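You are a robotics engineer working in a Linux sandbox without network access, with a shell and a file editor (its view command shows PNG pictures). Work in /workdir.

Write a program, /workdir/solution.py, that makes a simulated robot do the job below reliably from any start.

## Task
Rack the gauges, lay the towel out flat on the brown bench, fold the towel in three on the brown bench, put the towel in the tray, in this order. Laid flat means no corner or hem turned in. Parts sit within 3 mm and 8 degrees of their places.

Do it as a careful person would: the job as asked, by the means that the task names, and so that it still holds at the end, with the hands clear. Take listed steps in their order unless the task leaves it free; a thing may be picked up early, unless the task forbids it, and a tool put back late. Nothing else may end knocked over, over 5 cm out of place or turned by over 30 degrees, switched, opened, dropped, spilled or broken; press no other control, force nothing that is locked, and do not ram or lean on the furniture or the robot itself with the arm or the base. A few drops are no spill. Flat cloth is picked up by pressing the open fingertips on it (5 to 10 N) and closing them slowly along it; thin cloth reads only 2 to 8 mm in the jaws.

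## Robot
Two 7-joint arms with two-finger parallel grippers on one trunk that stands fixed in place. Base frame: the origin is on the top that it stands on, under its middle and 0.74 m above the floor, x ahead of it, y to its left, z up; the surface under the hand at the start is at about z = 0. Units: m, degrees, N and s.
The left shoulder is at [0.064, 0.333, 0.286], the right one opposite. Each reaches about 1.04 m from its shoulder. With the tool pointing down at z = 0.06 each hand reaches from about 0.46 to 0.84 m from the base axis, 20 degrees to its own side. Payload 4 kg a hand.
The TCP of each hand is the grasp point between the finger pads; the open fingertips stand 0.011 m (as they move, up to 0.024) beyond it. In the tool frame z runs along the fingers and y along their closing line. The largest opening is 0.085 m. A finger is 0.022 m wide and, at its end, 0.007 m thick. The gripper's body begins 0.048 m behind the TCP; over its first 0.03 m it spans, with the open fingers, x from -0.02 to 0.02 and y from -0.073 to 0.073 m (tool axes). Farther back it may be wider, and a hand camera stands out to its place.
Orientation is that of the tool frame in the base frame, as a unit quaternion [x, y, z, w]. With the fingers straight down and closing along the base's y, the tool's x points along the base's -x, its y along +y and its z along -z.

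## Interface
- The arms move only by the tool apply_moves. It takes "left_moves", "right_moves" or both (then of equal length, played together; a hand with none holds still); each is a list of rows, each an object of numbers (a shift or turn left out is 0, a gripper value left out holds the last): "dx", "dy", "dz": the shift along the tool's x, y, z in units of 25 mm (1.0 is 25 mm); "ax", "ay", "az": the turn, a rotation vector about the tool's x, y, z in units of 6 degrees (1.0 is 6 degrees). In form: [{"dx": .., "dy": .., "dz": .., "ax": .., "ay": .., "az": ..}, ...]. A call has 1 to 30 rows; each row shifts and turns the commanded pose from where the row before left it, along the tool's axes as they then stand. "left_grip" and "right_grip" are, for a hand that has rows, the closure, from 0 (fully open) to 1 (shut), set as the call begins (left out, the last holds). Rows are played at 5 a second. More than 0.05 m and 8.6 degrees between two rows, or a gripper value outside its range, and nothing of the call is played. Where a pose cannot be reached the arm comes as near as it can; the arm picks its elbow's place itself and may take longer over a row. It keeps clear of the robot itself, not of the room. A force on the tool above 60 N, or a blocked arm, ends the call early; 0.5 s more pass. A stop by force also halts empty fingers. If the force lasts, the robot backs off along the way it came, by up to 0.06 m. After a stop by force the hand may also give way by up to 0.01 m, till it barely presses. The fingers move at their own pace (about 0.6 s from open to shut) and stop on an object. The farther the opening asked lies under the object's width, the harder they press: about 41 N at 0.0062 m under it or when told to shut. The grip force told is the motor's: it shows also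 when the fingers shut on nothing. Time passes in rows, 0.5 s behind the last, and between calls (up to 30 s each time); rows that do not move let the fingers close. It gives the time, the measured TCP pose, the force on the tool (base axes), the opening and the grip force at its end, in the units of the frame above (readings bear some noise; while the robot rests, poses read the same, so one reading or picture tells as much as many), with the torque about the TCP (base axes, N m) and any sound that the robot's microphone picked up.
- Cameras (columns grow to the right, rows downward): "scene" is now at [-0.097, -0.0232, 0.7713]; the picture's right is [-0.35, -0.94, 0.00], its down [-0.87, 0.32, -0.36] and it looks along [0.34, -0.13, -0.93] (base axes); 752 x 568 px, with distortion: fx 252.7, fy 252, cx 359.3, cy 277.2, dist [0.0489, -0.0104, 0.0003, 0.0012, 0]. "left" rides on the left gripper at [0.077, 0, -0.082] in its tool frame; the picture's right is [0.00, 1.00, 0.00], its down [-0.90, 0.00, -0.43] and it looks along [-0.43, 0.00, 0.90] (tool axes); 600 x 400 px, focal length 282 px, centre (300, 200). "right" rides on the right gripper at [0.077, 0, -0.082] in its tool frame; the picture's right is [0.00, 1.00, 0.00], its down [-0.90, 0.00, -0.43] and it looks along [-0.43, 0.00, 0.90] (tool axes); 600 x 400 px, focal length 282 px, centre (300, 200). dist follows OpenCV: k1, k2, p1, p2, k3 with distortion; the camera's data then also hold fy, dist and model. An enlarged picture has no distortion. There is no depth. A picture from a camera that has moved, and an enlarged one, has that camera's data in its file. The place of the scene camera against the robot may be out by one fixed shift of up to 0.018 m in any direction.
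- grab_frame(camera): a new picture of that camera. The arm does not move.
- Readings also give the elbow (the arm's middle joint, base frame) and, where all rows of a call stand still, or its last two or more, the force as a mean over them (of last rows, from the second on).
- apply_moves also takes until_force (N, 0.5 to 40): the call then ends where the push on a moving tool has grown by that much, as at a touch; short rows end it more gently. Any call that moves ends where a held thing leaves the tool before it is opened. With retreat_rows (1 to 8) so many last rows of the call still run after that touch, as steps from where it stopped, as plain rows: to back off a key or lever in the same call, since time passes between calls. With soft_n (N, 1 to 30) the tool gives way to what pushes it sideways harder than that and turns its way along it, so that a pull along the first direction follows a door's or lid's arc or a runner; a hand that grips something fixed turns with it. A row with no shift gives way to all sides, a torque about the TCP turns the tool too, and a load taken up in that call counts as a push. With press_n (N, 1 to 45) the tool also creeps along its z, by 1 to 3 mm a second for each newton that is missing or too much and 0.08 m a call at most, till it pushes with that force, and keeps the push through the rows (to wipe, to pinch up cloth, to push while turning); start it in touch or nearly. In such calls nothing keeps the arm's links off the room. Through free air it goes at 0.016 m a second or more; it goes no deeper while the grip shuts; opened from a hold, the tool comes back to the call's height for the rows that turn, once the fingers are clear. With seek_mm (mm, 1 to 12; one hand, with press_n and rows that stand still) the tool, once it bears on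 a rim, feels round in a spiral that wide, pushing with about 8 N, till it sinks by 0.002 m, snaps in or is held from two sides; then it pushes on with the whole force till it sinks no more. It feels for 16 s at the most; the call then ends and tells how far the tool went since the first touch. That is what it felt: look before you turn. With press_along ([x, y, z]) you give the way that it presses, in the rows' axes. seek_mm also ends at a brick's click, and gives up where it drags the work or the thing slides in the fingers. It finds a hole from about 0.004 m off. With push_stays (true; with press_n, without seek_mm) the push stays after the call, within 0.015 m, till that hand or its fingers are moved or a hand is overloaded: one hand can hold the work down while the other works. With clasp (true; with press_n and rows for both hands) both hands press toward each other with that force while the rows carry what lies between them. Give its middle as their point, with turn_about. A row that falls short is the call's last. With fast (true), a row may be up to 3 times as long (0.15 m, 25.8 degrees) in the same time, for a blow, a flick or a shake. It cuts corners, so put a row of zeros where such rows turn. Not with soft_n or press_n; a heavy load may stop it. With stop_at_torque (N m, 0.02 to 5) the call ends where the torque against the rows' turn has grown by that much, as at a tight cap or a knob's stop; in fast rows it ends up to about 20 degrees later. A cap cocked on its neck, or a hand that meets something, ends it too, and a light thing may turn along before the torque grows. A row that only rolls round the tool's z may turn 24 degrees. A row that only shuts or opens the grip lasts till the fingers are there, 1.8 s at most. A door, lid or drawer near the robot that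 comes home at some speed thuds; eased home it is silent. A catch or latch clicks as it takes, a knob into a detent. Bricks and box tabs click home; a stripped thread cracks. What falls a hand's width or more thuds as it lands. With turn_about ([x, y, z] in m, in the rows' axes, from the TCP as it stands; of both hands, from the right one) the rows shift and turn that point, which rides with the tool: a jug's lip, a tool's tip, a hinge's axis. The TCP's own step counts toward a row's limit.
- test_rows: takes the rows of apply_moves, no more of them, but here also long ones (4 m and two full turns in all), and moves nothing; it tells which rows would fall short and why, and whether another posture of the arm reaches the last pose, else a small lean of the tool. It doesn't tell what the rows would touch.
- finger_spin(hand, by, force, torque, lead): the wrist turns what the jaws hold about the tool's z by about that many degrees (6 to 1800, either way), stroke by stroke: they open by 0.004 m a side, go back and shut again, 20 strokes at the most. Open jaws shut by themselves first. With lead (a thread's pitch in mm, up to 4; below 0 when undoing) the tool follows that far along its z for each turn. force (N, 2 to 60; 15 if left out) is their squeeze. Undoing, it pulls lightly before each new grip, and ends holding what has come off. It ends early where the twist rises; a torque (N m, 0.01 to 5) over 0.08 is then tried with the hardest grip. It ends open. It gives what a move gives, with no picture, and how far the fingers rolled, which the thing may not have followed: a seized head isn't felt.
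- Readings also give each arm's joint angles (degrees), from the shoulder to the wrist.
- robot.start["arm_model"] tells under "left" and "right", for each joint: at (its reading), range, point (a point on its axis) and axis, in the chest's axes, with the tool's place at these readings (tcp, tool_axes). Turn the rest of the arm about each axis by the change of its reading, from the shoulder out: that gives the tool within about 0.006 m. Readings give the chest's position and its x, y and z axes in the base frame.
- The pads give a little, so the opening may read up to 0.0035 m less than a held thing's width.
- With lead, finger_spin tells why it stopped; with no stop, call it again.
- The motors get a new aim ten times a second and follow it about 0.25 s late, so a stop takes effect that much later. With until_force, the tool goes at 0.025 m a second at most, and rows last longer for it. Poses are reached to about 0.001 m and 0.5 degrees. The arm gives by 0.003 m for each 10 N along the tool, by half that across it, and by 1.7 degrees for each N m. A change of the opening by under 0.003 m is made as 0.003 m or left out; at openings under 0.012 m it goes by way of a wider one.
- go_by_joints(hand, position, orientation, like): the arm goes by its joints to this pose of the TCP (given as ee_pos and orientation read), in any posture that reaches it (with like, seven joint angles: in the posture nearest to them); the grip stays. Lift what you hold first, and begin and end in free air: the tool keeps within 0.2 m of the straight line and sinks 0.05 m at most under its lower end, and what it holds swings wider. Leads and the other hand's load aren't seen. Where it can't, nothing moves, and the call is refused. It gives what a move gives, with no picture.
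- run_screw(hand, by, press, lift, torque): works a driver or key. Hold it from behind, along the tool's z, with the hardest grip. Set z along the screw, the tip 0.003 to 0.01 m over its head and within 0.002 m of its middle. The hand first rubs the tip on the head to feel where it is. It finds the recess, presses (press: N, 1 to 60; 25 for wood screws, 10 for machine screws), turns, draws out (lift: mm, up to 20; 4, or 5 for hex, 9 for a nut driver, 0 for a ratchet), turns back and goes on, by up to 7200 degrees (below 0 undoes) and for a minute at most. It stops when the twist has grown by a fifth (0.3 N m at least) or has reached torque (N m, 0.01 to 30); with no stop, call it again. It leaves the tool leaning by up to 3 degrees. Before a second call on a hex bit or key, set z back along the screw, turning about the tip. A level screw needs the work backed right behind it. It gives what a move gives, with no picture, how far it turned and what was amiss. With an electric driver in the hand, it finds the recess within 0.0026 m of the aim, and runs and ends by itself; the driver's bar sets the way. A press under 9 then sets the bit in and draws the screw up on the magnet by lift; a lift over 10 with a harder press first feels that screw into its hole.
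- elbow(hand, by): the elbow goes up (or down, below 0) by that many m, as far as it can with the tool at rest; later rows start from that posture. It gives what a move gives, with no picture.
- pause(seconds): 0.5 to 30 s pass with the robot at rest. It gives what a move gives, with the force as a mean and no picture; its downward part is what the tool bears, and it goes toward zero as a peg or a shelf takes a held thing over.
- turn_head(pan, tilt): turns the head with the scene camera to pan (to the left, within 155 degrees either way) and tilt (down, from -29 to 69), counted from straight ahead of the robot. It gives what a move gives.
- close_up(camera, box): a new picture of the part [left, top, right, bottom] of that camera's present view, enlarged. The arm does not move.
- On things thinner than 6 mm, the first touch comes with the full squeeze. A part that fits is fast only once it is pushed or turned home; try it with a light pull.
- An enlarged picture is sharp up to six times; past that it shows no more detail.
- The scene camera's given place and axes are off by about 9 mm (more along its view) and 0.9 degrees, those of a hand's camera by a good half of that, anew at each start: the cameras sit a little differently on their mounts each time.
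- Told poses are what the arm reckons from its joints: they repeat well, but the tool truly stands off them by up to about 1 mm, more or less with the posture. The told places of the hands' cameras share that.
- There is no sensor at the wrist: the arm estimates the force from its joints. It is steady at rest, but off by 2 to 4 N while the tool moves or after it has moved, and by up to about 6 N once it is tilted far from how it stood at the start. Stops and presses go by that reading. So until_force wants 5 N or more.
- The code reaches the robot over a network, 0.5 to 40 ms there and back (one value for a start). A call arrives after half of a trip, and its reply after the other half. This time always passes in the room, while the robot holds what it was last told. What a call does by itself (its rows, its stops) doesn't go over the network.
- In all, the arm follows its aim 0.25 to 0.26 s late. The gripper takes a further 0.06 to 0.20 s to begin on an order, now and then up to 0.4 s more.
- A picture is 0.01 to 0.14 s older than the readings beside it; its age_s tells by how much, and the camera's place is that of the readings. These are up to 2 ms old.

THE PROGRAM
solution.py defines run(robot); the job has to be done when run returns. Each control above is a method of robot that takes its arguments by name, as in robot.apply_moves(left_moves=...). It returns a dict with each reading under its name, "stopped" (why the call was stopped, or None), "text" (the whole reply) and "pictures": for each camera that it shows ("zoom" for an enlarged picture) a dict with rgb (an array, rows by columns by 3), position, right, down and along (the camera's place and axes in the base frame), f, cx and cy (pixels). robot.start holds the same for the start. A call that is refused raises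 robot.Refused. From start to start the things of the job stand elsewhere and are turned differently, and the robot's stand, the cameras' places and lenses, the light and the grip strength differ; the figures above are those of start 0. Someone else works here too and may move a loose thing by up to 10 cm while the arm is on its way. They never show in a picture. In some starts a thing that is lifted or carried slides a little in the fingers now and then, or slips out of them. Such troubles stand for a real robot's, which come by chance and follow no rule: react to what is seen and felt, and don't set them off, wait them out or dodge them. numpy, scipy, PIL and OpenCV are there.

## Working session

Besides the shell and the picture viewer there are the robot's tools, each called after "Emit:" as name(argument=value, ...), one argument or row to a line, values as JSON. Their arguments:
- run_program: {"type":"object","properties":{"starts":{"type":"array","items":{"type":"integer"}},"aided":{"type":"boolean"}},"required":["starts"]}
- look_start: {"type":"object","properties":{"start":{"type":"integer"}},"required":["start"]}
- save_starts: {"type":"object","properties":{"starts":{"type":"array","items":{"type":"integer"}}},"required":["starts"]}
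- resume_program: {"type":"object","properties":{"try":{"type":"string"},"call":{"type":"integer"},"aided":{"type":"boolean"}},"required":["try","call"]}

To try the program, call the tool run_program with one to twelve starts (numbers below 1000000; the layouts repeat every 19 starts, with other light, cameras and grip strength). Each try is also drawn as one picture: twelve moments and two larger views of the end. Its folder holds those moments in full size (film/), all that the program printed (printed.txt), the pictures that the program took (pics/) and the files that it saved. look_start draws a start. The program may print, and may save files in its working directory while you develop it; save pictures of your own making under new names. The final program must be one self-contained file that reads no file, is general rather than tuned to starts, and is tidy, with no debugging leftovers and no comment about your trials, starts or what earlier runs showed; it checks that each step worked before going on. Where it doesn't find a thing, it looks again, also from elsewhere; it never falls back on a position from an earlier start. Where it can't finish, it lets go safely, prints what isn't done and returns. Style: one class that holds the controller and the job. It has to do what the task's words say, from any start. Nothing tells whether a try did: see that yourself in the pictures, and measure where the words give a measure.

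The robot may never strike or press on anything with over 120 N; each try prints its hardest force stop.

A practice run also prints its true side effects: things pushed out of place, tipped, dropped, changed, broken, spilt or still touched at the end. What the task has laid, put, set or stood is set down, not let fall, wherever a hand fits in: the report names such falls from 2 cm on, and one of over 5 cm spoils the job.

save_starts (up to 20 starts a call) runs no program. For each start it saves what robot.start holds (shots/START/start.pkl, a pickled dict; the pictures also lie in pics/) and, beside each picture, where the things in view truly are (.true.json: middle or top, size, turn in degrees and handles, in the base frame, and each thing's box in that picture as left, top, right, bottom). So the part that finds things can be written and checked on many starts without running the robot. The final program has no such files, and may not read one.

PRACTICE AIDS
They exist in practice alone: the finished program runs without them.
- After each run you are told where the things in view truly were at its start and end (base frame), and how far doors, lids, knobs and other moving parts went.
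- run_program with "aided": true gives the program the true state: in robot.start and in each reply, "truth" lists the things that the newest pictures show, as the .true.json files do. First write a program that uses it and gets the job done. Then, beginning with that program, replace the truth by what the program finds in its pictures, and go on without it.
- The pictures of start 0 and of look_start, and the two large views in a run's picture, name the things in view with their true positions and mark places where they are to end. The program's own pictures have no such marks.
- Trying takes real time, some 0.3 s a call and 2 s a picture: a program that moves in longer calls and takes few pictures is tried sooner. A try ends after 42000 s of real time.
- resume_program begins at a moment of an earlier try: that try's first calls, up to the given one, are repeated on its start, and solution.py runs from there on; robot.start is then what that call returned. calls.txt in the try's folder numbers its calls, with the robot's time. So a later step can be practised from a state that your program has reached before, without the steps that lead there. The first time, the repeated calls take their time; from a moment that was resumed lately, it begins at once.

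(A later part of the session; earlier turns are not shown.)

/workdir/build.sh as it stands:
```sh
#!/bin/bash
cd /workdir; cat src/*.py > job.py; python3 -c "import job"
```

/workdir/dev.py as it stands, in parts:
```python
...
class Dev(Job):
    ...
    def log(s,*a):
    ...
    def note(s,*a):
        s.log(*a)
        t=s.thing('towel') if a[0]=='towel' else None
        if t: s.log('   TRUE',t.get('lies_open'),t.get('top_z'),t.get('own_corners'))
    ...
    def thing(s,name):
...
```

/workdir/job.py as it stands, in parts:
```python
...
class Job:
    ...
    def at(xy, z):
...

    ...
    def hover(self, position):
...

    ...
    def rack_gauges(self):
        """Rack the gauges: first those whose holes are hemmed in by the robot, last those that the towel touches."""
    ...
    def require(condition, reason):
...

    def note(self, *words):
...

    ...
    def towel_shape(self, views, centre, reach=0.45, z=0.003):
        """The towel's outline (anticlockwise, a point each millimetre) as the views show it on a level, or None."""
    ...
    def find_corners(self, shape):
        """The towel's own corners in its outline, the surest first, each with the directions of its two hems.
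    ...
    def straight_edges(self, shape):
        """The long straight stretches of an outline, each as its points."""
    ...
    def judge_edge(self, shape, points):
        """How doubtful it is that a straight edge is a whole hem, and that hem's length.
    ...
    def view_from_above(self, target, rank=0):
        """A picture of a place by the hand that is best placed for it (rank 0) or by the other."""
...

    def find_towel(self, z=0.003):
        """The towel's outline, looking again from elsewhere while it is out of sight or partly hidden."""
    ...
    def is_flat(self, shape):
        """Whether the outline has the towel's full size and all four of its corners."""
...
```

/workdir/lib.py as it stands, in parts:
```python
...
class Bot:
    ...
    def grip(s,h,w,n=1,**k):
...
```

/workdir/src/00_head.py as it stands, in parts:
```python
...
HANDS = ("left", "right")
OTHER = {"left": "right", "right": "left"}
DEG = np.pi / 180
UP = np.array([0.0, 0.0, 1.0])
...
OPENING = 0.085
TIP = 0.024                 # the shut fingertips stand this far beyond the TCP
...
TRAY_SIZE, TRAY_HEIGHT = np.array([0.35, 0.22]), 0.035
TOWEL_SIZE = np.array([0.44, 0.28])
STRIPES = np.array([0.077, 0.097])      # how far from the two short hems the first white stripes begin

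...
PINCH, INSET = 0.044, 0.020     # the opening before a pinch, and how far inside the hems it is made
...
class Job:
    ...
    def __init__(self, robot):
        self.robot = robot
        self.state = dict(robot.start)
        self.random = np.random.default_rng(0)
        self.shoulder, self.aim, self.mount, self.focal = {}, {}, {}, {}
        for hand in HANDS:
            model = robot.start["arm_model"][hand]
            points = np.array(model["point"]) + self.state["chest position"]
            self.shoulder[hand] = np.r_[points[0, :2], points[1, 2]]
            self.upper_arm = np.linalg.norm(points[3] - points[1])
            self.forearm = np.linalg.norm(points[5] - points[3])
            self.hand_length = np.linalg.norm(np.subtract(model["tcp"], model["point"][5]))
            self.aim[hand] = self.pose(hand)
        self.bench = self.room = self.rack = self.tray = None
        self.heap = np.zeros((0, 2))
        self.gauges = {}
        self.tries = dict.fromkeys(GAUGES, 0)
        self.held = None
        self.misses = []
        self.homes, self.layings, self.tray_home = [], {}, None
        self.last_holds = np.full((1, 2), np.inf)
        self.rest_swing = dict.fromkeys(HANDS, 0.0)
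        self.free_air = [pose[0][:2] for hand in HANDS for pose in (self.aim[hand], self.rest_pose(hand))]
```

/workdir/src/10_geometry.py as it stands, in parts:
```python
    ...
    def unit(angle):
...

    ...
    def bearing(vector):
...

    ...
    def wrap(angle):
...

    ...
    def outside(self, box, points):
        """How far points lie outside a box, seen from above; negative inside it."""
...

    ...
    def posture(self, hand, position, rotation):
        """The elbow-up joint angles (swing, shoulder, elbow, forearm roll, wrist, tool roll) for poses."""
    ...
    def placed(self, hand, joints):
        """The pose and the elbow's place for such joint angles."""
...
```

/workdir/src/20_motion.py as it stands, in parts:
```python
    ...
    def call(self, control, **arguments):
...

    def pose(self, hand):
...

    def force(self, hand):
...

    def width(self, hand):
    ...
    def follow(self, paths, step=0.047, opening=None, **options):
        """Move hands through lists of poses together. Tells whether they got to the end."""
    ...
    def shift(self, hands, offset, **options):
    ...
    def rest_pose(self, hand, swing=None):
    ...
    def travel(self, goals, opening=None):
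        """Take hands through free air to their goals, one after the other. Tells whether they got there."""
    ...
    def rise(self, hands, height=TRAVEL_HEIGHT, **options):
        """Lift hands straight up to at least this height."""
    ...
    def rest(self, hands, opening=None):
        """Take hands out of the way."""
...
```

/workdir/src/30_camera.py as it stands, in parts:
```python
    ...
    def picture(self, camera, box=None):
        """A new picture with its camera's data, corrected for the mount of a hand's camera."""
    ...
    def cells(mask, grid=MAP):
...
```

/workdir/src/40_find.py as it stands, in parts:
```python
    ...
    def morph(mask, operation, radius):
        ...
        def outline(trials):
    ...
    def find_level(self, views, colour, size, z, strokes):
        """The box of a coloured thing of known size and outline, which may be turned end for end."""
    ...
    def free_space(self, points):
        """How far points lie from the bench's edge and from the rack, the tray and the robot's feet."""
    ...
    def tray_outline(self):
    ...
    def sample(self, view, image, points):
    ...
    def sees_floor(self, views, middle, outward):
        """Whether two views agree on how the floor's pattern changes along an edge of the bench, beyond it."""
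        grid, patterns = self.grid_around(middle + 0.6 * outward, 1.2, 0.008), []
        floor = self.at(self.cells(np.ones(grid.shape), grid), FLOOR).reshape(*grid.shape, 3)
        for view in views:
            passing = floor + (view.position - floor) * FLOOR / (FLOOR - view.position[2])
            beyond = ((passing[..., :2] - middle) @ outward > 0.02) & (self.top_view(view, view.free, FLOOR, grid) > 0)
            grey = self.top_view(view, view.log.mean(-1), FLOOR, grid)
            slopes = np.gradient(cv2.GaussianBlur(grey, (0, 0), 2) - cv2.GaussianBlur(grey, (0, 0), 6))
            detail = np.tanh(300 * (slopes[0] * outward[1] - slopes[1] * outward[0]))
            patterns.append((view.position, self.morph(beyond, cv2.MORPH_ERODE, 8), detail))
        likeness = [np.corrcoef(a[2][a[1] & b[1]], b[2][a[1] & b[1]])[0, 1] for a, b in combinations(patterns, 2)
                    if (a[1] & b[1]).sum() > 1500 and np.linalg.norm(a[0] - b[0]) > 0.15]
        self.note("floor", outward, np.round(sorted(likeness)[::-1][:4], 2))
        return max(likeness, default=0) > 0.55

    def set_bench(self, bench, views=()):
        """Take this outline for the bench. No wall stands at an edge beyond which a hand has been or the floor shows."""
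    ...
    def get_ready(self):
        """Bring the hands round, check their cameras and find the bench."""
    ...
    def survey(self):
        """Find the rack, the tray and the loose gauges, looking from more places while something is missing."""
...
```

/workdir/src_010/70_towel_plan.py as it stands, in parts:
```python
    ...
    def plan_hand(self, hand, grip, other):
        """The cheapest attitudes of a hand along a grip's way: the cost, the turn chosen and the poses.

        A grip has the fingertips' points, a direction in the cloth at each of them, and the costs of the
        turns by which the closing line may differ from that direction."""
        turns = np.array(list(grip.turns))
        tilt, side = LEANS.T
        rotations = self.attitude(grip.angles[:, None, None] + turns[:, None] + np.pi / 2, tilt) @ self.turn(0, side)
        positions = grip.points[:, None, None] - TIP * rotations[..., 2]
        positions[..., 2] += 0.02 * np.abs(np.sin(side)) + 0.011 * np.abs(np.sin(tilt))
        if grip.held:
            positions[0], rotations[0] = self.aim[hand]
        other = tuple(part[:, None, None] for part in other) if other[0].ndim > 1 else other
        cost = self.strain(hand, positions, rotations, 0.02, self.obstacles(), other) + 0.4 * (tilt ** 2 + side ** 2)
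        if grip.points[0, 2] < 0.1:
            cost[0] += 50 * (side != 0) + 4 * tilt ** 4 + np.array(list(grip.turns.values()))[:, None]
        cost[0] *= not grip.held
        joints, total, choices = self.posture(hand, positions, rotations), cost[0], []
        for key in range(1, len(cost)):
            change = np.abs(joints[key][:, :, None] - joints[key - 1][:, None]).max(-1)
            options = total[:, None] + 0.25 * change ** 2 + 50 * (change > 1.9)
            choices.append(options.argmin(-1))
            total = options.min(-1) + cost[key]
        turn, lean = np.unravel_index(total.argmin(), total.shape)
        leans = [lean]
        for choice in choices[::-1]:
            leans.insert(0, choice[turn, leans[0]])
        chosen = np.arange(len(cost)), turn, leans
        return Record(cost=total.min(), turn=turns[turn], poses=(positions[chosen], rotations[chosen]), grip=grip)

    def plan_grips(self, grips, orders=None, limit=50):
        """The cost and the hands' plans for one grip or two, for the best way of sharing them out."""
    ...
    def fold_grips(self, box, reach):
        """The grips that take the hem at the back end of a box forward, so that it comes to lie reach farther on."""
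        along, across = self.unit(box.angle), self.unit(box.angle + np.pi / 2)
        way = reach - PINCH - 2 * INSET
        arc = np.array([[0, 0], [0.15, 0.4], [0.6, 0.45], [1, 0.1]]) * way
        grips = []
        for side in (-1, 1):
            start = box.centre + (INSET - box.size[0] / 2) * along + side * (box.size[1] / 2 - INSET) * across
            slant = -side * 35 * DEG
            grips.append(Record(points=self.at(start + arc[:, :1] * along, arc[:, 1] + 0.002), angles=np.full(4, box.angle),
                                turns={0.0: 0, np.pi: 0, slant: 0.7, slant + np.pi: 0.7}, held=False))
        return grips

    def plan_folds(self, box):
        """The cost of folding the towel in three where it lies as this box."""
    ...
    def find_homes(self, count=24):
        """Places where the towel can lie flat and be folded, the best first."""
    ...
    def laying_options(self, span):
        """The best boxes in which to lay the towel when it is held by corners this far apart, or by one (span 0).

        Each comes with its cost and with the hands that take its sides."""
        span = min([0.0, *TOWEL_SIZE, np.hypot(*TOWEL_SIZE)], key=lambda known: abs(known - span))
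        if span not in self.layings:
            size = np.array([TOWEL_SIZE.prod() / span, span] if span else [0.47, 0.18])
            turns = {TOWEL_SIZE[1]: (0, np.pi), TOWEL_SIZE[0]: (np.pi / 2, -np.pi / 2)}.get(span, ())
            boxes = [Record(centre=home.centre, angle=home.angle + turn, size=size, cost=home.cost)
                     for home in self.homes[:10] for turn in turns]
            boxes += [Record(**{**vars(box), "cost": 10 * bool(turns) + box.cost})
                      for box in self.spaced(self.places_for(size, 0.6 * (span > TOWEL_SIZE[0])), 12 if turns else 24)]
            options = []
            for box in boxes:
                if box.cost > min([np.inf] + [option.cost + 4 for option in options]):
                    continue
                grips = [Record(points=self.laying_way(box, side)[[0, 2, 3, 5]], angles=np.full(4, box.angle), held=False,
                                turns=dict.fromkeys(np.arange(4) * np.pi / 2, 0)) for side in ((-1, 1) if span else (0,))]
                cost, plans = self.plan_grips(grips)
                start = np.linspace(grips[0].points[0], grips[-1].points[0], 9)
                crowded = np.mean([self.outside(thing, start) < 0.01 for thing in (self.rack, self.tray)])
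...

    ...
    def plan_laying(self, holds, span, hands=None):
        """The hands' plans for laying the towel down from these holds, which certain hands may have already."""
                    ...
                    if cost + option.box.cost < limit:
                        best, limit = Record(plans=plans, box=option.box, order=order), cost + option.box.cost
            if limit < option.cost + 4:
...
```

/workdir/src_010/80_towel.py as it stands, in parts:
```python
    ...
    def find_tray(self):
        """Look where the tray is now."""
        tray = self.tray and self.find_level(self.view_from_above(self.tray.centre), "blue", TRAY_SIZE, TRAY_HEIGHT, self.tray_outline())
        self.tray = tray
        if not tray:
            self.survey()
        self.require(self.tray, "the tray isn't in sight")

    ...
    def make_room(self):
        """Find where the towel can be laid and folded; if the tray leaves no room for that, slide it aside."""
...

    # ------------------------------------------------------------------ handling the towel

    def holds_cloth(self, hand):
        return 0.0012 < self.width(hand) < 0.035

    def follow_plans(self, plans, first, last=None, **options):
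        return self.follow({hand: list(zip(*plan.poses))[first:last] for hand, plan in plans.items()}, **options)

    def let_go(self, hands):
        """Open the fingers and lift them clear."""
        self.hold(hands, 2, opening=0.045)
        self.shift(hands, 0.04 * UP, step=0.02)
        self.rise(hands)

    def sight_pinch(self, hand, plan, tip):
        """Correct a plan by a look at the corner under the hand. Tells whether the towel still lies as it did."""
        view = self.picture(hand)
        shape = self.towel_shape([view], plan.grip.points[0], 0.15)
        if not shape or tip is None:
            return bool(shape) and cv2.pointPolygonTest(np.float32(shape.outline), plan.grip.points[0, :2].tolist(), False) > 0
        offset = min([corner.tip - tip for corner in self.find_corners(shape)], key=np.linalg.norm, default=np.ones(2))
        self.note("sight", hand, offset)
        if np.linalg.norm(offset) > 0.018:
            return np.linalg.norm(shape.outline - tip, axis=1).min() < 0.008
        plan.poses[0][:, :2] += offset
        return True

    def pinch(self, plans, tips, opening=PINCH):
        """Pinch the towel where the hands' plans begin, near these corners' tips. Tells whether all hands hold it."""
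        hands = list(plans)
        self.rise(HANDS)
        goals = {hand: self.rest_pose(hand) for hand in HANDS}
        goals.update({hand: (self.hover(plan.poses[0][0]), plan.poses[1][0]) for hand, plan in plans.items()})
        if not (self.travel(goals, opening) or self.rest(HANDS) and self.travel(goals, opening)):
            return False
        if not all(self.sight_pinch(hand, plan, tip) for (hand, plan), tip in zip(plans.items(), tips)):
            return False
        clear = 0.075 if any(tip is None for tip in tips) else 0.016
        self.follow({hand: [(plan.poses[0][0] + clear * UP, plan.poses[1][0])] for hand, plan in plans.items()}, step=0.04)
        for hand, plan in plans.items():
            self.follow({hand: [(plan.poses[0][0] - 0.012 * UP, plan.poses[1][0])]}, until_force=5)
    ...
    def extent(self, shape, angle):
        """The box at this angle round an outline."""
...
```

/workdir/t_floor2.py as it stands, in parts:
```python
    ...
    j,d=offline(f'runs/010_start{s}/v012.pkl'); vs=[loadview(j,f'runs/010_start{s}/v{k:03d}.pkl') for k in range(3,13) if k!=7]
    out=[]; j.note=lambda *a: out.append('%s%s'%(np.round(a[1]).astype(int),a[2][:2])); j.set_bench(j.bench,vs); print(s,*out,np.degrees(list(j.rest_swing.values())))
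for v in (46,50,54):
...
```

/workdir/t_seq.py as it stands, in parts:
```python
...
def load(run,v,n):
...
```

View /workdir/v/sheet.png

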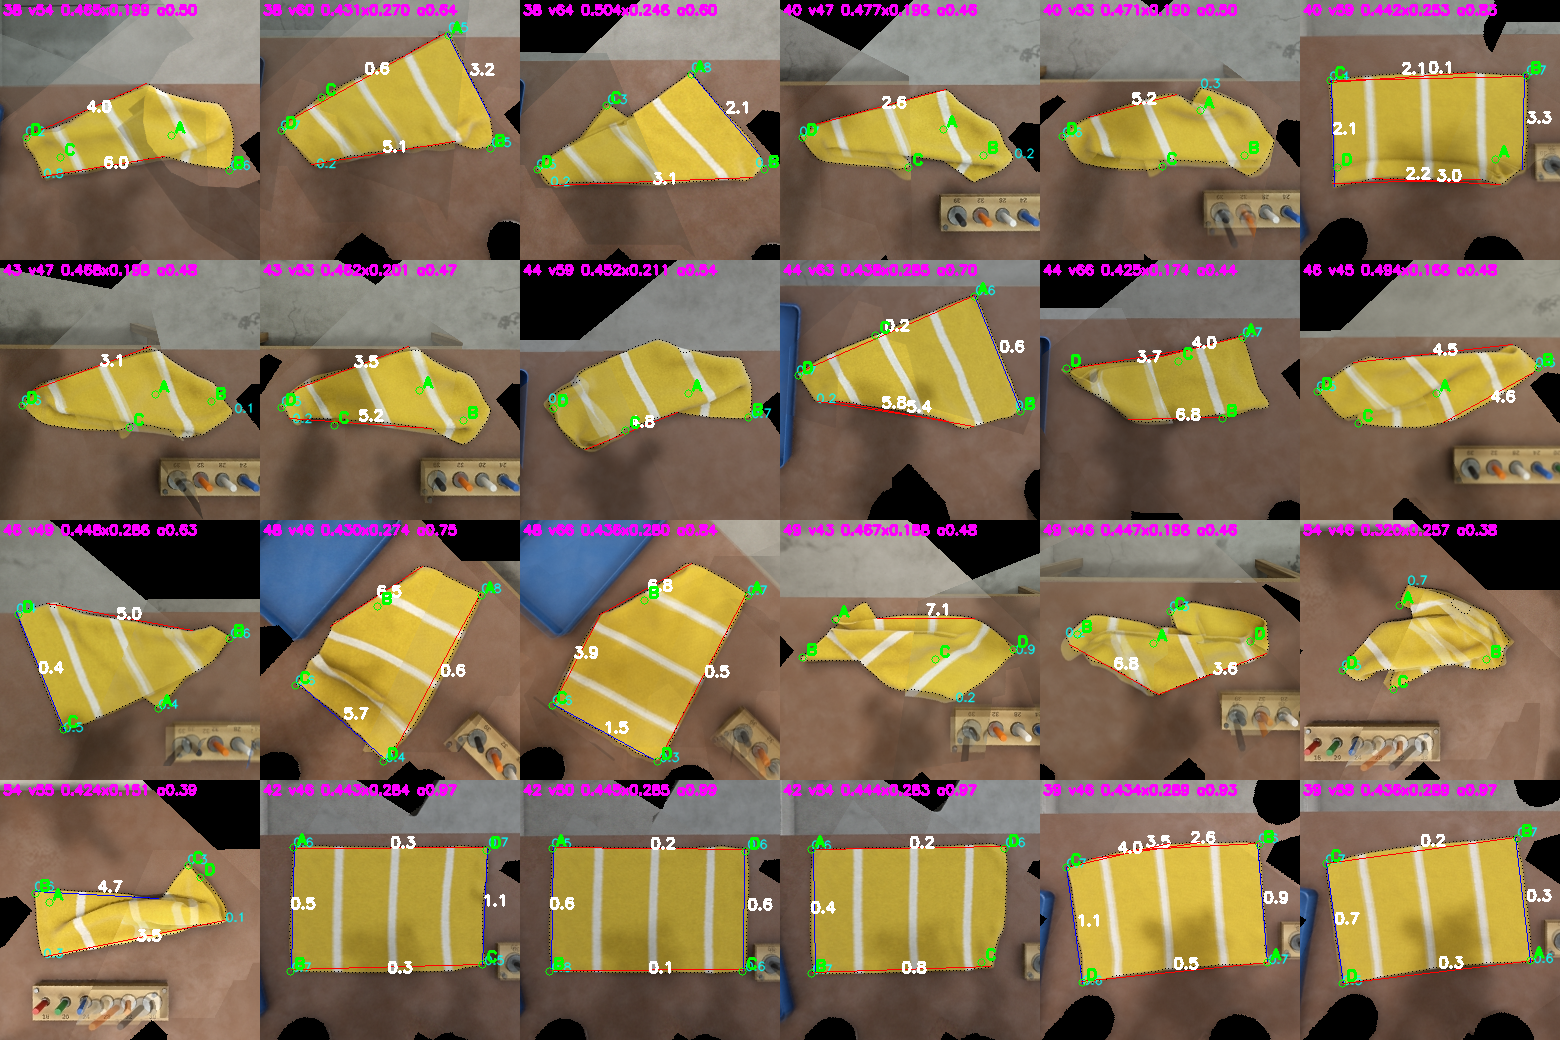

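```bash
cd /workdir && python3 - <<'EOF'
def sub(f,a,b,n=1):
    s=open(f).read(); assert s.count(a)>=1,(f,a); open(f,'w').write(s.replace(a,b,n))
s=open('src/80_towel.py').read()
head=s[:s.index('    # ------------------------------------------------------------------ handling the towel')]
head=head.replace('''        tray = self.tray and self.find_level(self.view_from_above(self.tray.centre), "blue", TRAY_SIZE, TRAY_HEIGHT, self.tray_outline())
        self.tray = tray
        if not tray:
            self.survey()
''','''        if self.tray:
            views = [self.view_from_above(self.tray.centre)]
            self.tray = self.find_level(views, "blue", TRAY_SIZE, TRAY_HEIGHT, self.tray_outline())
            self.note("tray at", self.tray)
        if not self.tray:
            self.survey()
''')
open('src/80_towel.py','w').write(head+'''    # ------------------------------------------------------------------ handling the towel

    def holds_cloth(self, hand):
        return 0.0012 < self.width(hand) < 0.035

    def fingertips(self, hand):
        return self.aim[hand][0] + TIP * self.aim[hand][1][:, 2]

    def follow_plans(self, plans, first, last=None, **options):
        """Move the hands through some keys of their plans, after bringing up an elbow that has sunk sideways."""
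        for hand in plans:
            if np.linalg.norm(self.placed(hand, self.posture(hand, *self.pose(hand)))[2] - self.state[hand + "_elbow"]) > 0.08:
                self.call("elbow", hand=hand, by=0.15)
                self.note("raised", hand, self.state[hand + "_joint angles"])
        return self.follow({hand: list(zip(*plan.poses))[first:last] for hand, plan in plans.items()}, **options)

    def let_go(self, hands, opening=PINCH + 0.008):
        """Open the fingers and lift them clear."""
        self.hold(hands, 2, opening=opening)
        self.shift(hands, 0.04 * UP, step=0.02)
        self.rise(hands)

    def sight_pinch(self, hand, plan, shape):
        """Correct a plan by a look at the towel's outline under the hand. Tells whether it still lies as it did."""
        view, point = self.picture(hand), plan.grip.points[0]
        now = self.towel_shape([view], point, 0.17)
        distances = np.linalg.norm(shape.outline - point[:2], axis=1)
        old = shape.outline[(distances < distances.min() + 0.04) & shape.seen]
        old = old[self.sample(view, self.morph(view.free, cv2.MORPH_ERODE, 12).astype(np.uint8), self.at(old, 0.003)) > 0]
        if not now or len(old) < 20:
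            return bool(now)
        offset = np.zeros(2)
        for _ in range(25):
            gaps = now.outline - (old + offset)[:, None]
            gaps = gaps[np.arange(len(old)), np.linalg.norm(gaps, axis=-1).argmin(1)]
            offset += gaps.mean(0)
        misfit = np.linalg.norm(gaps, axis=1).mean()
        self.note("sight", hand, offset, round(misfit, 4), len(old))
        if misfit < 0.002:
            plan.poses[0][:, :2] += np.outer(np.linspace(1, 0, len(plan.poses[0])), offset)
        return misfit < 0.006 and np.linalg.norm(offset) < 0.02

    def pinch(self, plans, shape, opening=PINCH):
        """Pinch the towel where the hands' plans begin. Tells whether all hands hold it."""
        hands = list(plans)
        self.rise(HANDS)
        goals = {hand: self.rest_pose(hand) for hand in HANDS}
        goals.update({hand: (self.hover(plan.poses[0][0]), plan.poses[1][0]) for hand, plan in plans.items()})
        if not (self.travel(goals, opening) or self.rest(HANDS) and self.travel(goals, opening)):
            return False
        if not all(self.sight_pinch(hand, plan, shape) for hand, plan in plans.items()):
            return False
        self.follow({hand: [(plan.poses[0][0] + 0.03 * UP, plan.poses[1][0])] for hand, plan in plans.items()}, step=0.04)
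        for hand, plan in plans.items():
            self.follow({hand: [(plan.poses[0][0] - 0.012 * UP, plan.poses[1][0])]}, until_force=5)
        self.note("touch", [(self.pose(hand)[0] - plan.poses[0][0], self.force(hand)) for hand, plan in plans.items()])
        self.hold(hands, 4, opening=0.0, press_n=7)
        self.shift(hands, 0.012 * UP, step=0.012, opening=0.0)
        self.note("pinched", [(self.width(hand), self.state[hand + "_grasp_force"]) for hand in hands])
        if all(map(self.holds_cloth, hands)):
            return True
        self.shift(hands, -0.009 * UP)
        self.let_go(hands)
        return False

    def stretch(self, hands):
        """Draw two hands apart until the towel is taut between them. Gives the distance of their fingertips."""
        first, second = map(self.fingertips, hands)
        span = np.linalg.norm(second - first)
        ways = dict(zip(hands, np.outer((-1, 1), (second - first) / span)))
        self.follow({hand: [(self.aim[hand][0] + way * (0.5 - span) / 2, self.aim[hand][1])] for hand, way in ways.items()},
                    step=0.0048, until_force=8)
        self.note("taut", [self.force(hand) for hand in hands], self.state["stopped"])
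        self.follow({hand: [(self.aim[hand][0] - 0.004 * way, self.aim[hand][1])] for hand, way in ways.items()})
        return np.linalg.norm(self.fingertips(hands[1]) - self.fingertips(hands[0]))

    def present_holds(self, hands):
        points = [self.fingertips(hand) for hand in hands]
        for hand, point, other in zip(hands, points, points[::-1]):
            closing = self.bearing(self.aim[hand][1][:, 1])
            angle = self.bearing(other - point) if len(hands) == 2 else closing
            yield Record(point=point, angle=angle, turns={closing - angle: 0}, held=True)

    def put_down(self, hands):
        """Lower what these hands hold of the towel to the bench, where they are, and let go."""
        holding = [hand for hand in hands if self.holds_cloth(hand)]
        if holding and (height := min(self.fingertips(hand)[2] for hand in holding)) > 0.04:
            self.shift(holding, min(0, 0.1 - height) * UP)
            self.shift(holding, (0.02 - min(height, 0.1)) * UP, until_force=8)
        self.last_holds = np.array([self.fingertips(hand)[:2] for hand in hands])
        self.let_go(hands)

    def lay_down(self, laying, first):
        """Lay the held towel down as planned, drawing it out behind the hands, and let go."""
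        plans, hands = laying.plans, list(laying.plans)
        if len(hands) == 2:
            span = np.linalg.norm(self.fingertips(hands[1]) - self.fingertips(hands[0]))
            apart = np.diff([plan.poses[0] + TIP * plan.poses[1][..., 2] for plan in plans.values()], axis=0)[0] * [1, 1, 0]
            for plan, side in zip(plans.values(), (1, -1)):
                plan.poses[0][:] += side * apart * (1 - span / np.linalg.norm(apart, axis=1, keepdims=True)) / 2
        self.heap = self.corners(laying.box)
        for keys in ((first, 6), (6, None)):
            self.follow_plans(plans, *keys, step=0.035)
            holding = [hand for hand in hands if self.holds_cloth(hand)]
            self.note("laid", [(self.width(hand), self.force(hand)) for hand in hands], [self.aim[hand][0] for hand in hands])
            if len(holding) < len(hands):
                break
        if len(holding) == 1 < len(hands) and self.fingertips(holding[0])[2] > 0.1:
            self.rest([OTHER[holding[0]]], OPENING)
            if laying := self.plan_laying(list(self.present_holds(holding)), 0.0, holding):
                return self.lay_down(laying, 2)
        self.put_down(hands)

    def hem_hold(self, tip, angle, side, inset=INSET):
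        """A hold by the end of a hem, which runs from there at this angle with the cloth to one side (1 is left)."""
        slant = side * 22 * DEG
        turns = {np.pi / 2: 0, np.pi / 2 + slant: 0.5, np.pi / 2 - slant: 1.5, 0.0: 2.5}
        point = tip + INSET * self.unit(angle) + inset * self.unit(angle + side * np.pi / 2)
        return Record(point=self.at(point, 0.002), angle=angle, held=False,
                      turns={turn + flip: cost for turn, cost in turns.items() for flip in (0, np.pi)})

    def corner_hold(self, corner, hem):
        return self.hem_hold(corner.tip, corner.hems[hem], 1 - 2 * hem, self.inset)

    def spreading_choices(self, shape):
        """Ways to lift the towel for spreading it, the most promising first: by an edge, two corners, one or any point."""
        choices, corners = [], self.find_corners(shape)
        for points in self.straight_edges(shape):
            doubt, span = self.judge_edge(shape, points)
            holds = []
            for line, side in ((points, 1), (points[::-1], -1)):
                angle = self.bearing(line[70] - line[15])
                tip = line[15] + self.unit(angle) * ((line[0] - line[15]) @ self.unit(angle))
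                tip = next((corner.tip for corner in corners if np.linalg.norm(corner.tip - tip) < 0.012), tip)
                holds.append(self.hem_hold(tip, angle, side, self.inset))
            choices.append(Record(doubt=doubt, span=span, holds=holds, taut=True))
        for pair in combinations(corners, 2):
            distance, heading = np.linalg.norm(pair[1].tip - pair[0].tip), self.bearing(pair[1].tip - pair[0].tip)
            errors = np.abs(self.wrap(np.array([pair[0].hems, pair[1].hems + np.pi]) - heading))
            span = min([known for known in SPANS if known > distance - 0.015], default=SPANS[-1])
            doubt = 2.4 + 0.4 * (errors.min(1) ** 2).sum() - 0.6 * np.log(pair[0].score * pair[1].score)
            choices.append(Record(doubt=doubt + 9 * (distance < 0.15), span=span, taut=False,
                                  holds=list(map(self.corner_hold, pair, errors.argmin(1)))))
        for corner in corners:
            hold = self.corner_hold(corner, 0)
            hold.angle += np.pi / 4
            hold.turns = dict.fromkeys((np.arange(4) + 0.5) * np.pi / 2, 0)
            choices.append(Record(doubt=4.3 - np.log(corner.score), span=0.0, holds=[hold], taut=True))
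        inner = shape.cells[np.linalg.norm(shape.cells[:, None] - shape.outline[::5], axis=-1).min(1) > 0.015]
        for point in self.random.permutation(inner)[:8]:
            hold = Record(point=self.at(point, 0.002), angle=self.bearing(shape.box.centre - point), held=False,
                          turns=dict.fromkeys(np.arange(8) * np.pi / 4, 0))
            choices.append(Record(doubt=9 - 10 * np.linalg.norm(point - shape.box.centre), span=0.0, holds=[hold], taut=True))
        for choice in choices:
            points = np.array([hold.point for hold in choice.holds])
            again = np.linalg.norm(points[:, None, :2] - self.last_holds, axis=-1).min(1).max() < 0.05
            choice.doubt += 2 * again + 0.5 * self.random.random() + 20 * (self.outside(self.bench, points).max() > -0.014)
        return sorted([choice for choice in choices if choice.doubt < 20], key=lambda choice: choice.doubt)

    def spread_towel(self, shape):
        """Lift the towel by the best holds that the hands can take, and lay it down drawn out."""
        best, limit = None, np.inf
        for choice in self.spreading_choices(shape):
            if choice.doubt < limit - 0.5:
                self.note("choice", round(choice.doubt, 1), choice.span, choice.taut, [hold.point[:2] for hold in choice.holds])
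                laying = self.plan_laying(choice.holds, choice.span)
                if laying and choice.doubt + 0.2 * laying.cost < limit:
                    best, limit = (choice, laying), choice.doubt + 0.2 * laying.cost
        self.require(best, "no hand can take the towel where it lies")
        choice, laying = best
        self.note("chosen", round(choice.doubt, 1), choice.span, choice.taut, [(hand, round(plan.turn / DEG)) for hand, plan in laying.plans.items()])
        self.last_holds = np.array([hold.point[:2] for hold in choice.holds])
        if not self.pinch(laying.plans, shape):
            return
        hands = list(laying.plans)
        if choice.taut:
            return self.lay_down(laying, 1)
        self.follow_plans(laying.plans, 1, 5, step=0.04)
        span = self.stretch(hands) + 2 * INSET
        self.note("span", span)
        if abs(span - choice.span) > 0.04 and (other := self.plan_laying(list(self.present_holds(hands)), span, hands)):
            return self.lay_down(other, 2)
        self.lay_down(laying, 5)

    def lay_flat(self, shape):
        """Spread the towel until it lies flat where it can be folded. Gives its outline."""
        for _ in range(self.rounds):
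            if self.is_flat(shape) and self.plan_folds(self.extent(shape, shape.box.angle)) < 50:
                return shape
            self.spread_towel(shape)
            shape = self.find_towel()
        self.require(self.is_flat(shape), "the towel doesn't come to lie flat")
        return shape

    def fold_end(self, shape, angle, reach):
        """Fold the towel's back end, as seen along this angle, forward by a share of its length. Gives its new outline."""
        for _ in range(3):
            box = self.extent(shape, angle)
            cost, plans = self.plan_grips(self.fold_grips(box, reach * box.size[0] - 0.008))
            self.note("fold", box.size, round(cost, 1), plans and [(hand, round(plan.turn / DEG)) for hand, plan in plans.items()])
            pinched = plans and self.pinch(plans, shape)
            if pinched:
                self.follow_plans(plans, 1, step=0.025)
                self.note("carried", [self.width(hand) for hand in plans])
                self.let_go(list(plans))
            shape, area = self.find_towel(0.008), shape.area
            if pinched or not plans or abs(shape.area / area - 1) > 0.04:
                break
        return shape

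    def is_folded(self, shape, angle, thirds):
        """Whether the outline is a tidy rectangle, so many thirds of the towel long at this angle."""
        box = self.extent(shape, angle)
        self.note("folded?", thirds, box.size, box.skew, box.gap, round(shape.area / box.size.prod(), 3))
        return (np.abs(box.size - TOWEL_SIZE * [thirds / 3, 1]) < [0.028, 0.03]).all() and box.skew < 0.04 and box.gap < 0.03

    def fold_towel(self, shape):
        """Fold the flat towel in three, one end over the other.

        Gives the new outline and the direction in which the upper end points, or None for that if it went wrong."""
        angle = self.extent(shape, shape.box.angle).angle
        if self.unit(angle) @ (self.tray.centre - shape.box.centre) * self.order > 0:
            angle += np.pi
        shape = self.fold_end(shape, angle, 2 / 3)
        if not self.is_folded(shape, angle, 2):
            return shape, None
        shape = self.fold_end(shape, angle + np.pi, 1)
        return shape, angle + np.pi if self.is_folded(shape, angle, 1) else None

    def stowing_grip(self, box, angle):
        """The grip that takes the folded towel by the middle of its box's front side and lays it in the tray at an angle."""
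        front, hang = box.size[0] / 2 - self.bite, box.size[0] - self.bite
        start = box.centre + front * self.unit(box.angle)
        end = self.tray.centre + (front - 0.012) * self.unit(angle)
        back, height = np.array([[hang + 0.01, hang + 0.08], [hang + 0.01, hang + 0.01], [hang / 2, 0.55 * hang], [0, 0.014]]).T
        points = np.r_[self.at([start, start - 0.3 * hang * self.unit(box.angle)], [0.002, hang + 0.08]),
                       self.at(end - np.outer(back, self.unit(angle)), height)]
        angles = box.angle + self.wrap(angle - box.angle) * np.array([0, 0, 1, 1, 1, 1])
        return Record(points=points, angles=angles, turns={0.0: 0, np.pi: 0}, held=False)

    def stow_towel(self, shape, angle):
        """Carry the folded towel into the tray, holding it where all three layers end."""
        self.find_tray()
        box = self.extent(shape, angle + self.by_end * np.pi / 2)
        cost, plans = min((self.plan_grips([self.stowing_grip(box, self.tray.angle + turn + self.by_end * np.pi / 2)])
                           for turn in (np.pi / 2, -np.pi / 2)), key=lambda option: option[0])
        self.note("stow", round(cost, 1), plans and [(hand, round(plan.turn / DEG)) for hand, plan in plans.items()])
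        self.require(plans, "no hand can take the folded towel to the tray")
        if self.pinch(plans, shape, 0.07):
            self.follow_plans(plans, 1, 2, step=0.025)
            self.picture("scene")
            self.follow_plans(plans, 2, step=0.025)
            self.note("carried", [self.width(hand) for hand in plans])
            self.heap = self.corners(self.tray)
            self.let_go(list(plans), 0.06)
        return self.find_towel(0.012)
''')
P='src/70_towel_plan.py'
sub('src/00_head.py','STRIPES = ','SPANS = (TOWEL_SIZE[1], TOWEL_SIZE[0], np.hypot(*TOWEL_SIZE))\nSTRIPES = ')
sub(P,'''        cost[0] *= not grip.held
''','''        cost[0] *= not grip.held
        cost[-1] += 50 * (side != 0) + 4 * tilt ** 4
''')
sub(P,'span = min([0.0, *TOWEL_SIZE, np.hypot(*TOWEL_SIZE)], key','span = min([0.0, *SPANS], key')
sub(P,'[0.47, 0.18])','[0.47, 0.24])')
sub(P,'Record(plans=plans, box=option.box, order=order), cost + option.box.cost','Record(plans=plans, box=option.box, cost=cost + option.box.cost), cost + option.box.cost')
sub(P,'''start = box.centre + (INSET - box.size[0] / 2) * along + side * (box.size[1] / 2 - INSET) * across
            slant = -side * 35 * DEG''','''start = box.centre + (self.inset - box.size[0] / 2) * along + side * (box.size[1] / 2 - INSET) * across
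            slant = side * 22 * DEG''')
sub(P,'way = reach - PINCH - 2 * INSET','way = reach - PINCH - 2 * self.inset')
sub(P,'turns={0.0: 0, np.pi: 0, slant: 0.7, slant + np.pi: 0.7}','turns={0.0: 0, np.pi: 0, slant: 1.0, slant + np.pi: 1.0, -slant: 2.0, np.pi - slant: 2.0}')
sub(P,'turns=dict.fromkeys(np.arange(4) * np.pi / 2, 0)) for side','turns={0.0: 0, np.pi: 0, np.pi / 2: 2, -np.pi / 2: 2}) for side')
sub(P,'cost[0] += 50 * (side != 0) + 4 * tilt ** 4 + np.array(list(grip.turns.values()))[:, None]','cost[0] += 50 * (side != 0) + 4 * tilt ** 4\n        cost[0] += np.array(list(grip.turns.values()))[:, None]')
sub('src/00_head.py','        self.last_holds =','        self.inset, self.rounds, self.order, self.by_end, self.bite = INSET, 6, 1, 0, 0.025\n        self.last_holds =')
F='src/40_find.py'
sub(F,'''        likeness = [np.corrcoef(a[2][a[1] & b[1]], b[2][a[1] & b[1]])[0, 1] for a, b in combinations(patterns, 2)
                    if (a[1] & b[1]).sum() > 1500 and np.linalg.norm(a[0] - b[0]) > 0.15]
        self.note("floor", outward, np.round(sorted(likeness)[::-1][:4], 2))
        return max(likeness, default=0) > 0.55''','''        likeness = [(np.corrcoef(a[2][both], b[2][both])[0, 1], both.sum()) for a, b in combinations(patterns, 2)
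                    if (both := a[1] & b[1]).sum() > 1500 and np.linalg.norm(a[0] - b[0]) > 0.15]
        self.note("floor", outward, np.round(sorted(likeness)[::-1][:3], 2).tolist())
        return any(value > max(0.35, 30 / np.sqrt(count)) for value, count in likeness)''')
EOF
./build.sh; sed -i 's/a\[2\]\[:2\]/a[2]/' t_floor2.py; python3 t_floor2.py 2>&1 | cut -c1-250
cat > t_dry.py <<'EOF'
from t_seq import *
class Stop(Exception): pass
for run,v,n in (('010/43',41,2),('010/40',47,2),('010/38',60,2),('010/46',49,2),('010/48',46,2),('010/54',46,2),('010/42',50,2)):
    j,vs=load(run,v,n); j.layings={}; j.set_bench(j.bench); j.last_holds=np.full((1,2),9.); sh=j.towel_shape(vs,j.heap.mean(0)); t=time.time(); j.homes=j.find_homes()
    out=[]; j.note=lambda *a: out.append(' '.join(str(x) for x in a)) if a[0] in('chosen','fold','stow') else out.append(a[0][0]+str(a[-1] if a[0]=='laying' else a[1]))
    def pinch(*a): raise Stop
    j.pinch=pinch; j.find_tray=lambda:0
    try: j.spread_towel(sh)
    except Stop: pass
    print(run,round(time.time()-t,1),round(j.homes[0].cost,1),*out)
out.clear()
try: j.fold_towel(sh)
except Stop: print(out)
for j.by_end in 0,1:
  for a in (np.pi/2,-np.pi/2):
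    box=Record(centre=sh.box.centre,angle=a+j.by_end*np.pi/2,size=np.array([0.15,0.28])[::1-2*j.by_end]); print(j.by_end,a,[round(j.plan_grips([j.stowing_grip(box,j.tray.angle+t+j.by_end*np.pi/2)])[0],1) for t in (np.pi/2,-np.pi/2)])
EOF
python3 t_dry.py 2>&1 | sed 's/np.float64//g' | cut -c1-260
```

```text
38 [ 0 -1][] [1 0][[0.6, 16809.0], [0.18, 2014.0]] [0 1][[-0.29, 1577.0]] [-1  0][] [  0. -35.]
39 [ 0 -1][] [1 0][[0.78, 16478.0], [0.43, 1637.0], [0.21, 1526.0]] [0 1][] [-1  0][] [ 35. -12.]
41 [ 0 -1][[-0.04, 2598.0]] [1 0][[0.39, 1692.0], [0.38, 1553.0], [0.31, 16822.0]] [0 1][] [-1  0][] [35.  0.]
48 [-1 -1][[-0.19, 1952.0]] [ 1 -1][[0.62, 7357.0]] [1 1][] [-1  1][[0.37, 3669.0], [0.25, 2241.0], [0.15, 3421.0]] [0. 0.]
54 [ 0 -1][] [1 0][[-0.05, 4443.0]] [0 1][[0.08, 2852.0], [0.06, 4126.0], [-0.07, 1516.0]] [-1  0][[0.37, 2528.0], [0.29, 1546.0], [0.27, 3939.0]] [  0. -35.]
flat? [0.431  0.2784] 0.012237627177213418 0.008751159928237003 0.019911823078925334
True
flat? [0.4392 0.2787] 0.0016477546033799274 0.006598160393539436 0.00862076070732426
True
flat? [0.4284 0.2797] 0.03405574228762829 0.013493329950675865 0.019271584187040725
False
False
[216s w0 c138 v2] floor [ 0.0022 -1.    ] []
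[216s w0 c138 v2] floor [1.     0.0022] []
[216s w0 c138 v2] floor [-0.0022  1.    ] []
[216s w0 c138 v2] floor [-1.     -0.0022] []
010/43 15.5 0.9 c3.6 l6.8 c4.4 l2.9 chosen 3.6 0.28 False [('right', 0), ('left', 90)]
[270s w0 c173 v2] floor [ 0.0043 -1.    ] []
[270s w0 c173 v2] floor [1.     0.0043] []
[270s w0 c173 v2] floor [-0.0043  1.    ] []
[270s w0 c173 v2] floor [-1.     -0.0043] []
010/40 10.7 0.8 c3.1 l2.8 chosen 3.1 0.44 True [('left', 90), ('right', 270)]
[391s w0 c238 v2] floor [ 0.0055 -1.    ] []
[391s w0 c238 v2] floor [1.     0.0055] []
[391s w0 c238 v2] floor [-0.0055  1.    ] []
[391s w0 c238 v2] floor [-1.     -0.0055] []
010/38 17.8 0.2 c4.1 l3.6 c4.2 l1.4 chosen 4.2 0.44 False [('left', 270), ('right', 270)]
[353s w0 c201 v2] floor [ 0.0019 -1.    ] []
[353s w0 c201 v2] floor [1.     0.0019] []
[353s w0 c201 v2] floor [-0.0019  1.    ] []
[353s w0 c201 v2] floor [-1.     -0.0019] []
010/46 13.7 3.9 c3.4 l18.7 c3.4 l9.4 c4.0 l11.2 chosen 3.4 0.28 False [('right', 0), ('left', 292)]
[296s w0 c178 v2] floor [-0.699  -0.7152] []
[296s w0 c178 v2] floor [ 0.7152 -0.699 ] []
[296s w0 c178 v2] floor [0.699  0.7152] []
[296s w0 c178 v2] floor [-0.7152  0.699 ] []
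010/48 13.0 0.3 c0.9 l1.6 chosen 0.9 0.44 True [('right', 270), ('left', 270)]
[286s w0 c163 v2] floor [-0.0016 -1.    ] []
[286s w0 c163 v2] floor [ 1.     -0.0016] []
[286s w0 c163 v2] floor [0.0016 1.    ] []
[286s w0 c163 v2] floor [-1.      0.0016] []
010/54 13.9 0.2 c3.3 l1.8 chosen 3.3 0.28 False [('right', 90), ('left', 270)]
[319s w0 c186 v2] floor [-0.0011 -1.    ] []
[319s w0 c186 v2] floor [ 1.     -0.0011] []
[319s w0 c186 v2] floor [0.0011 1.    ] []
[319s w0 c186 v2] floor [-1.      0.0011] []
010/42 7.1 0.9 c0.5 l2.8 chosen 0.5 0.44 True [('left', 90), ('right', 270)]
["fold [0.4392 0.2787] 0.5 [('right', 0), ('left', 0)]"]
0 1.5707963267948966 [(0.4), (1.0)]
0 -1.5707963267948966 [(0.9), (0.6)]
1 1.5707963267948966 [(0.9), (1.7)]
1 -1.5707963267948966 [(1.2), (1.2)]
```

```bash
cd /workdir && python3 - <<'EOF'
def sub(f,a,b,n=1):
    s=open(f).read(); assert s.count(a)>=1,(f,a); open(f,'w').write(s.replace(a,b,n))
sub('src/40_find.py','max(0.35, 30','max(0.25, 30')
sub('src/80_towel.py','''            doubt, span = self.judge_edge(shape, points)
            holds = []
''','''            doubt, span = self.judge_edge(shape, points)
            usable = points[self.free_space(points + INSET * self.unit(self.bearing(points[-1] - points[0]) + np.pi / 2)) > 0.016]
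            if len(usable) < 180:
                continue
            doubt, points, holds = doubt + 0.015 * (len(points) - len(usable)), usable, []
''')
sub('dev.py',"""        t=s.thing('towel') if a[0]=='towel' else None""","""        t=s.thing('towel') if a[0] in('towel',) else None""")
EOF
cat > solution.py <<'EOF'
import sys; sys.path.insert(0,'/workdir')
from dev import *
import traceback
def run(robot):
    j=Dev(robot); n=int(os.getcwd().split('start')[-1])
    j.inset=(0.02,0.028)[n%2]; j.by_end=n//2%3==2; j.log('variant',j.inset,j.by_end)
    try:
        j.get_ready(); j.log('ready',j.room,j.rest_swing)
        try: j.rack_gauges(); j.log('gauges done')
        except RuntimeError as e: j.log('GAUGES FAILED',e)
        j.make_room(); j.log('homes',[(h.centre,round(h.angle/DEG),round(h.cost,1)) for h in j.homes[:2]])
        shape=j.lay_flat(j.find_towel()); j.log('FLAT')
        shape,angle=j.fold_towel(shape); j.log('FOLDED',angle)
        if angle is not None:
            shape=j.stow_towel(shape,angle); j.log('STOWED',j.outside(j.tray,shape.outline).max())
        j.log('done')
    except Exception: j.log(traceback.format_exc()); print('FAILED')
EOF
./build.sh; python3 t_dry.py 2>&1 | grep -v floor | sed 's/np.float64//g' | cut -c1-160 | sed -n 3,4p
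```

```text
010/38 14.8 0.2 c1.1 l1.4 chosen 1.1 0.44 True [('left', 270), ('right', 270)]
010/46 21.7 3.9 c1.0 l19.8 c3.4 l18.7 c3.4 l9.4 c4.0 l11.2 chosen 1.0 0.28 True [('left', 292), ('right', 180)]
```

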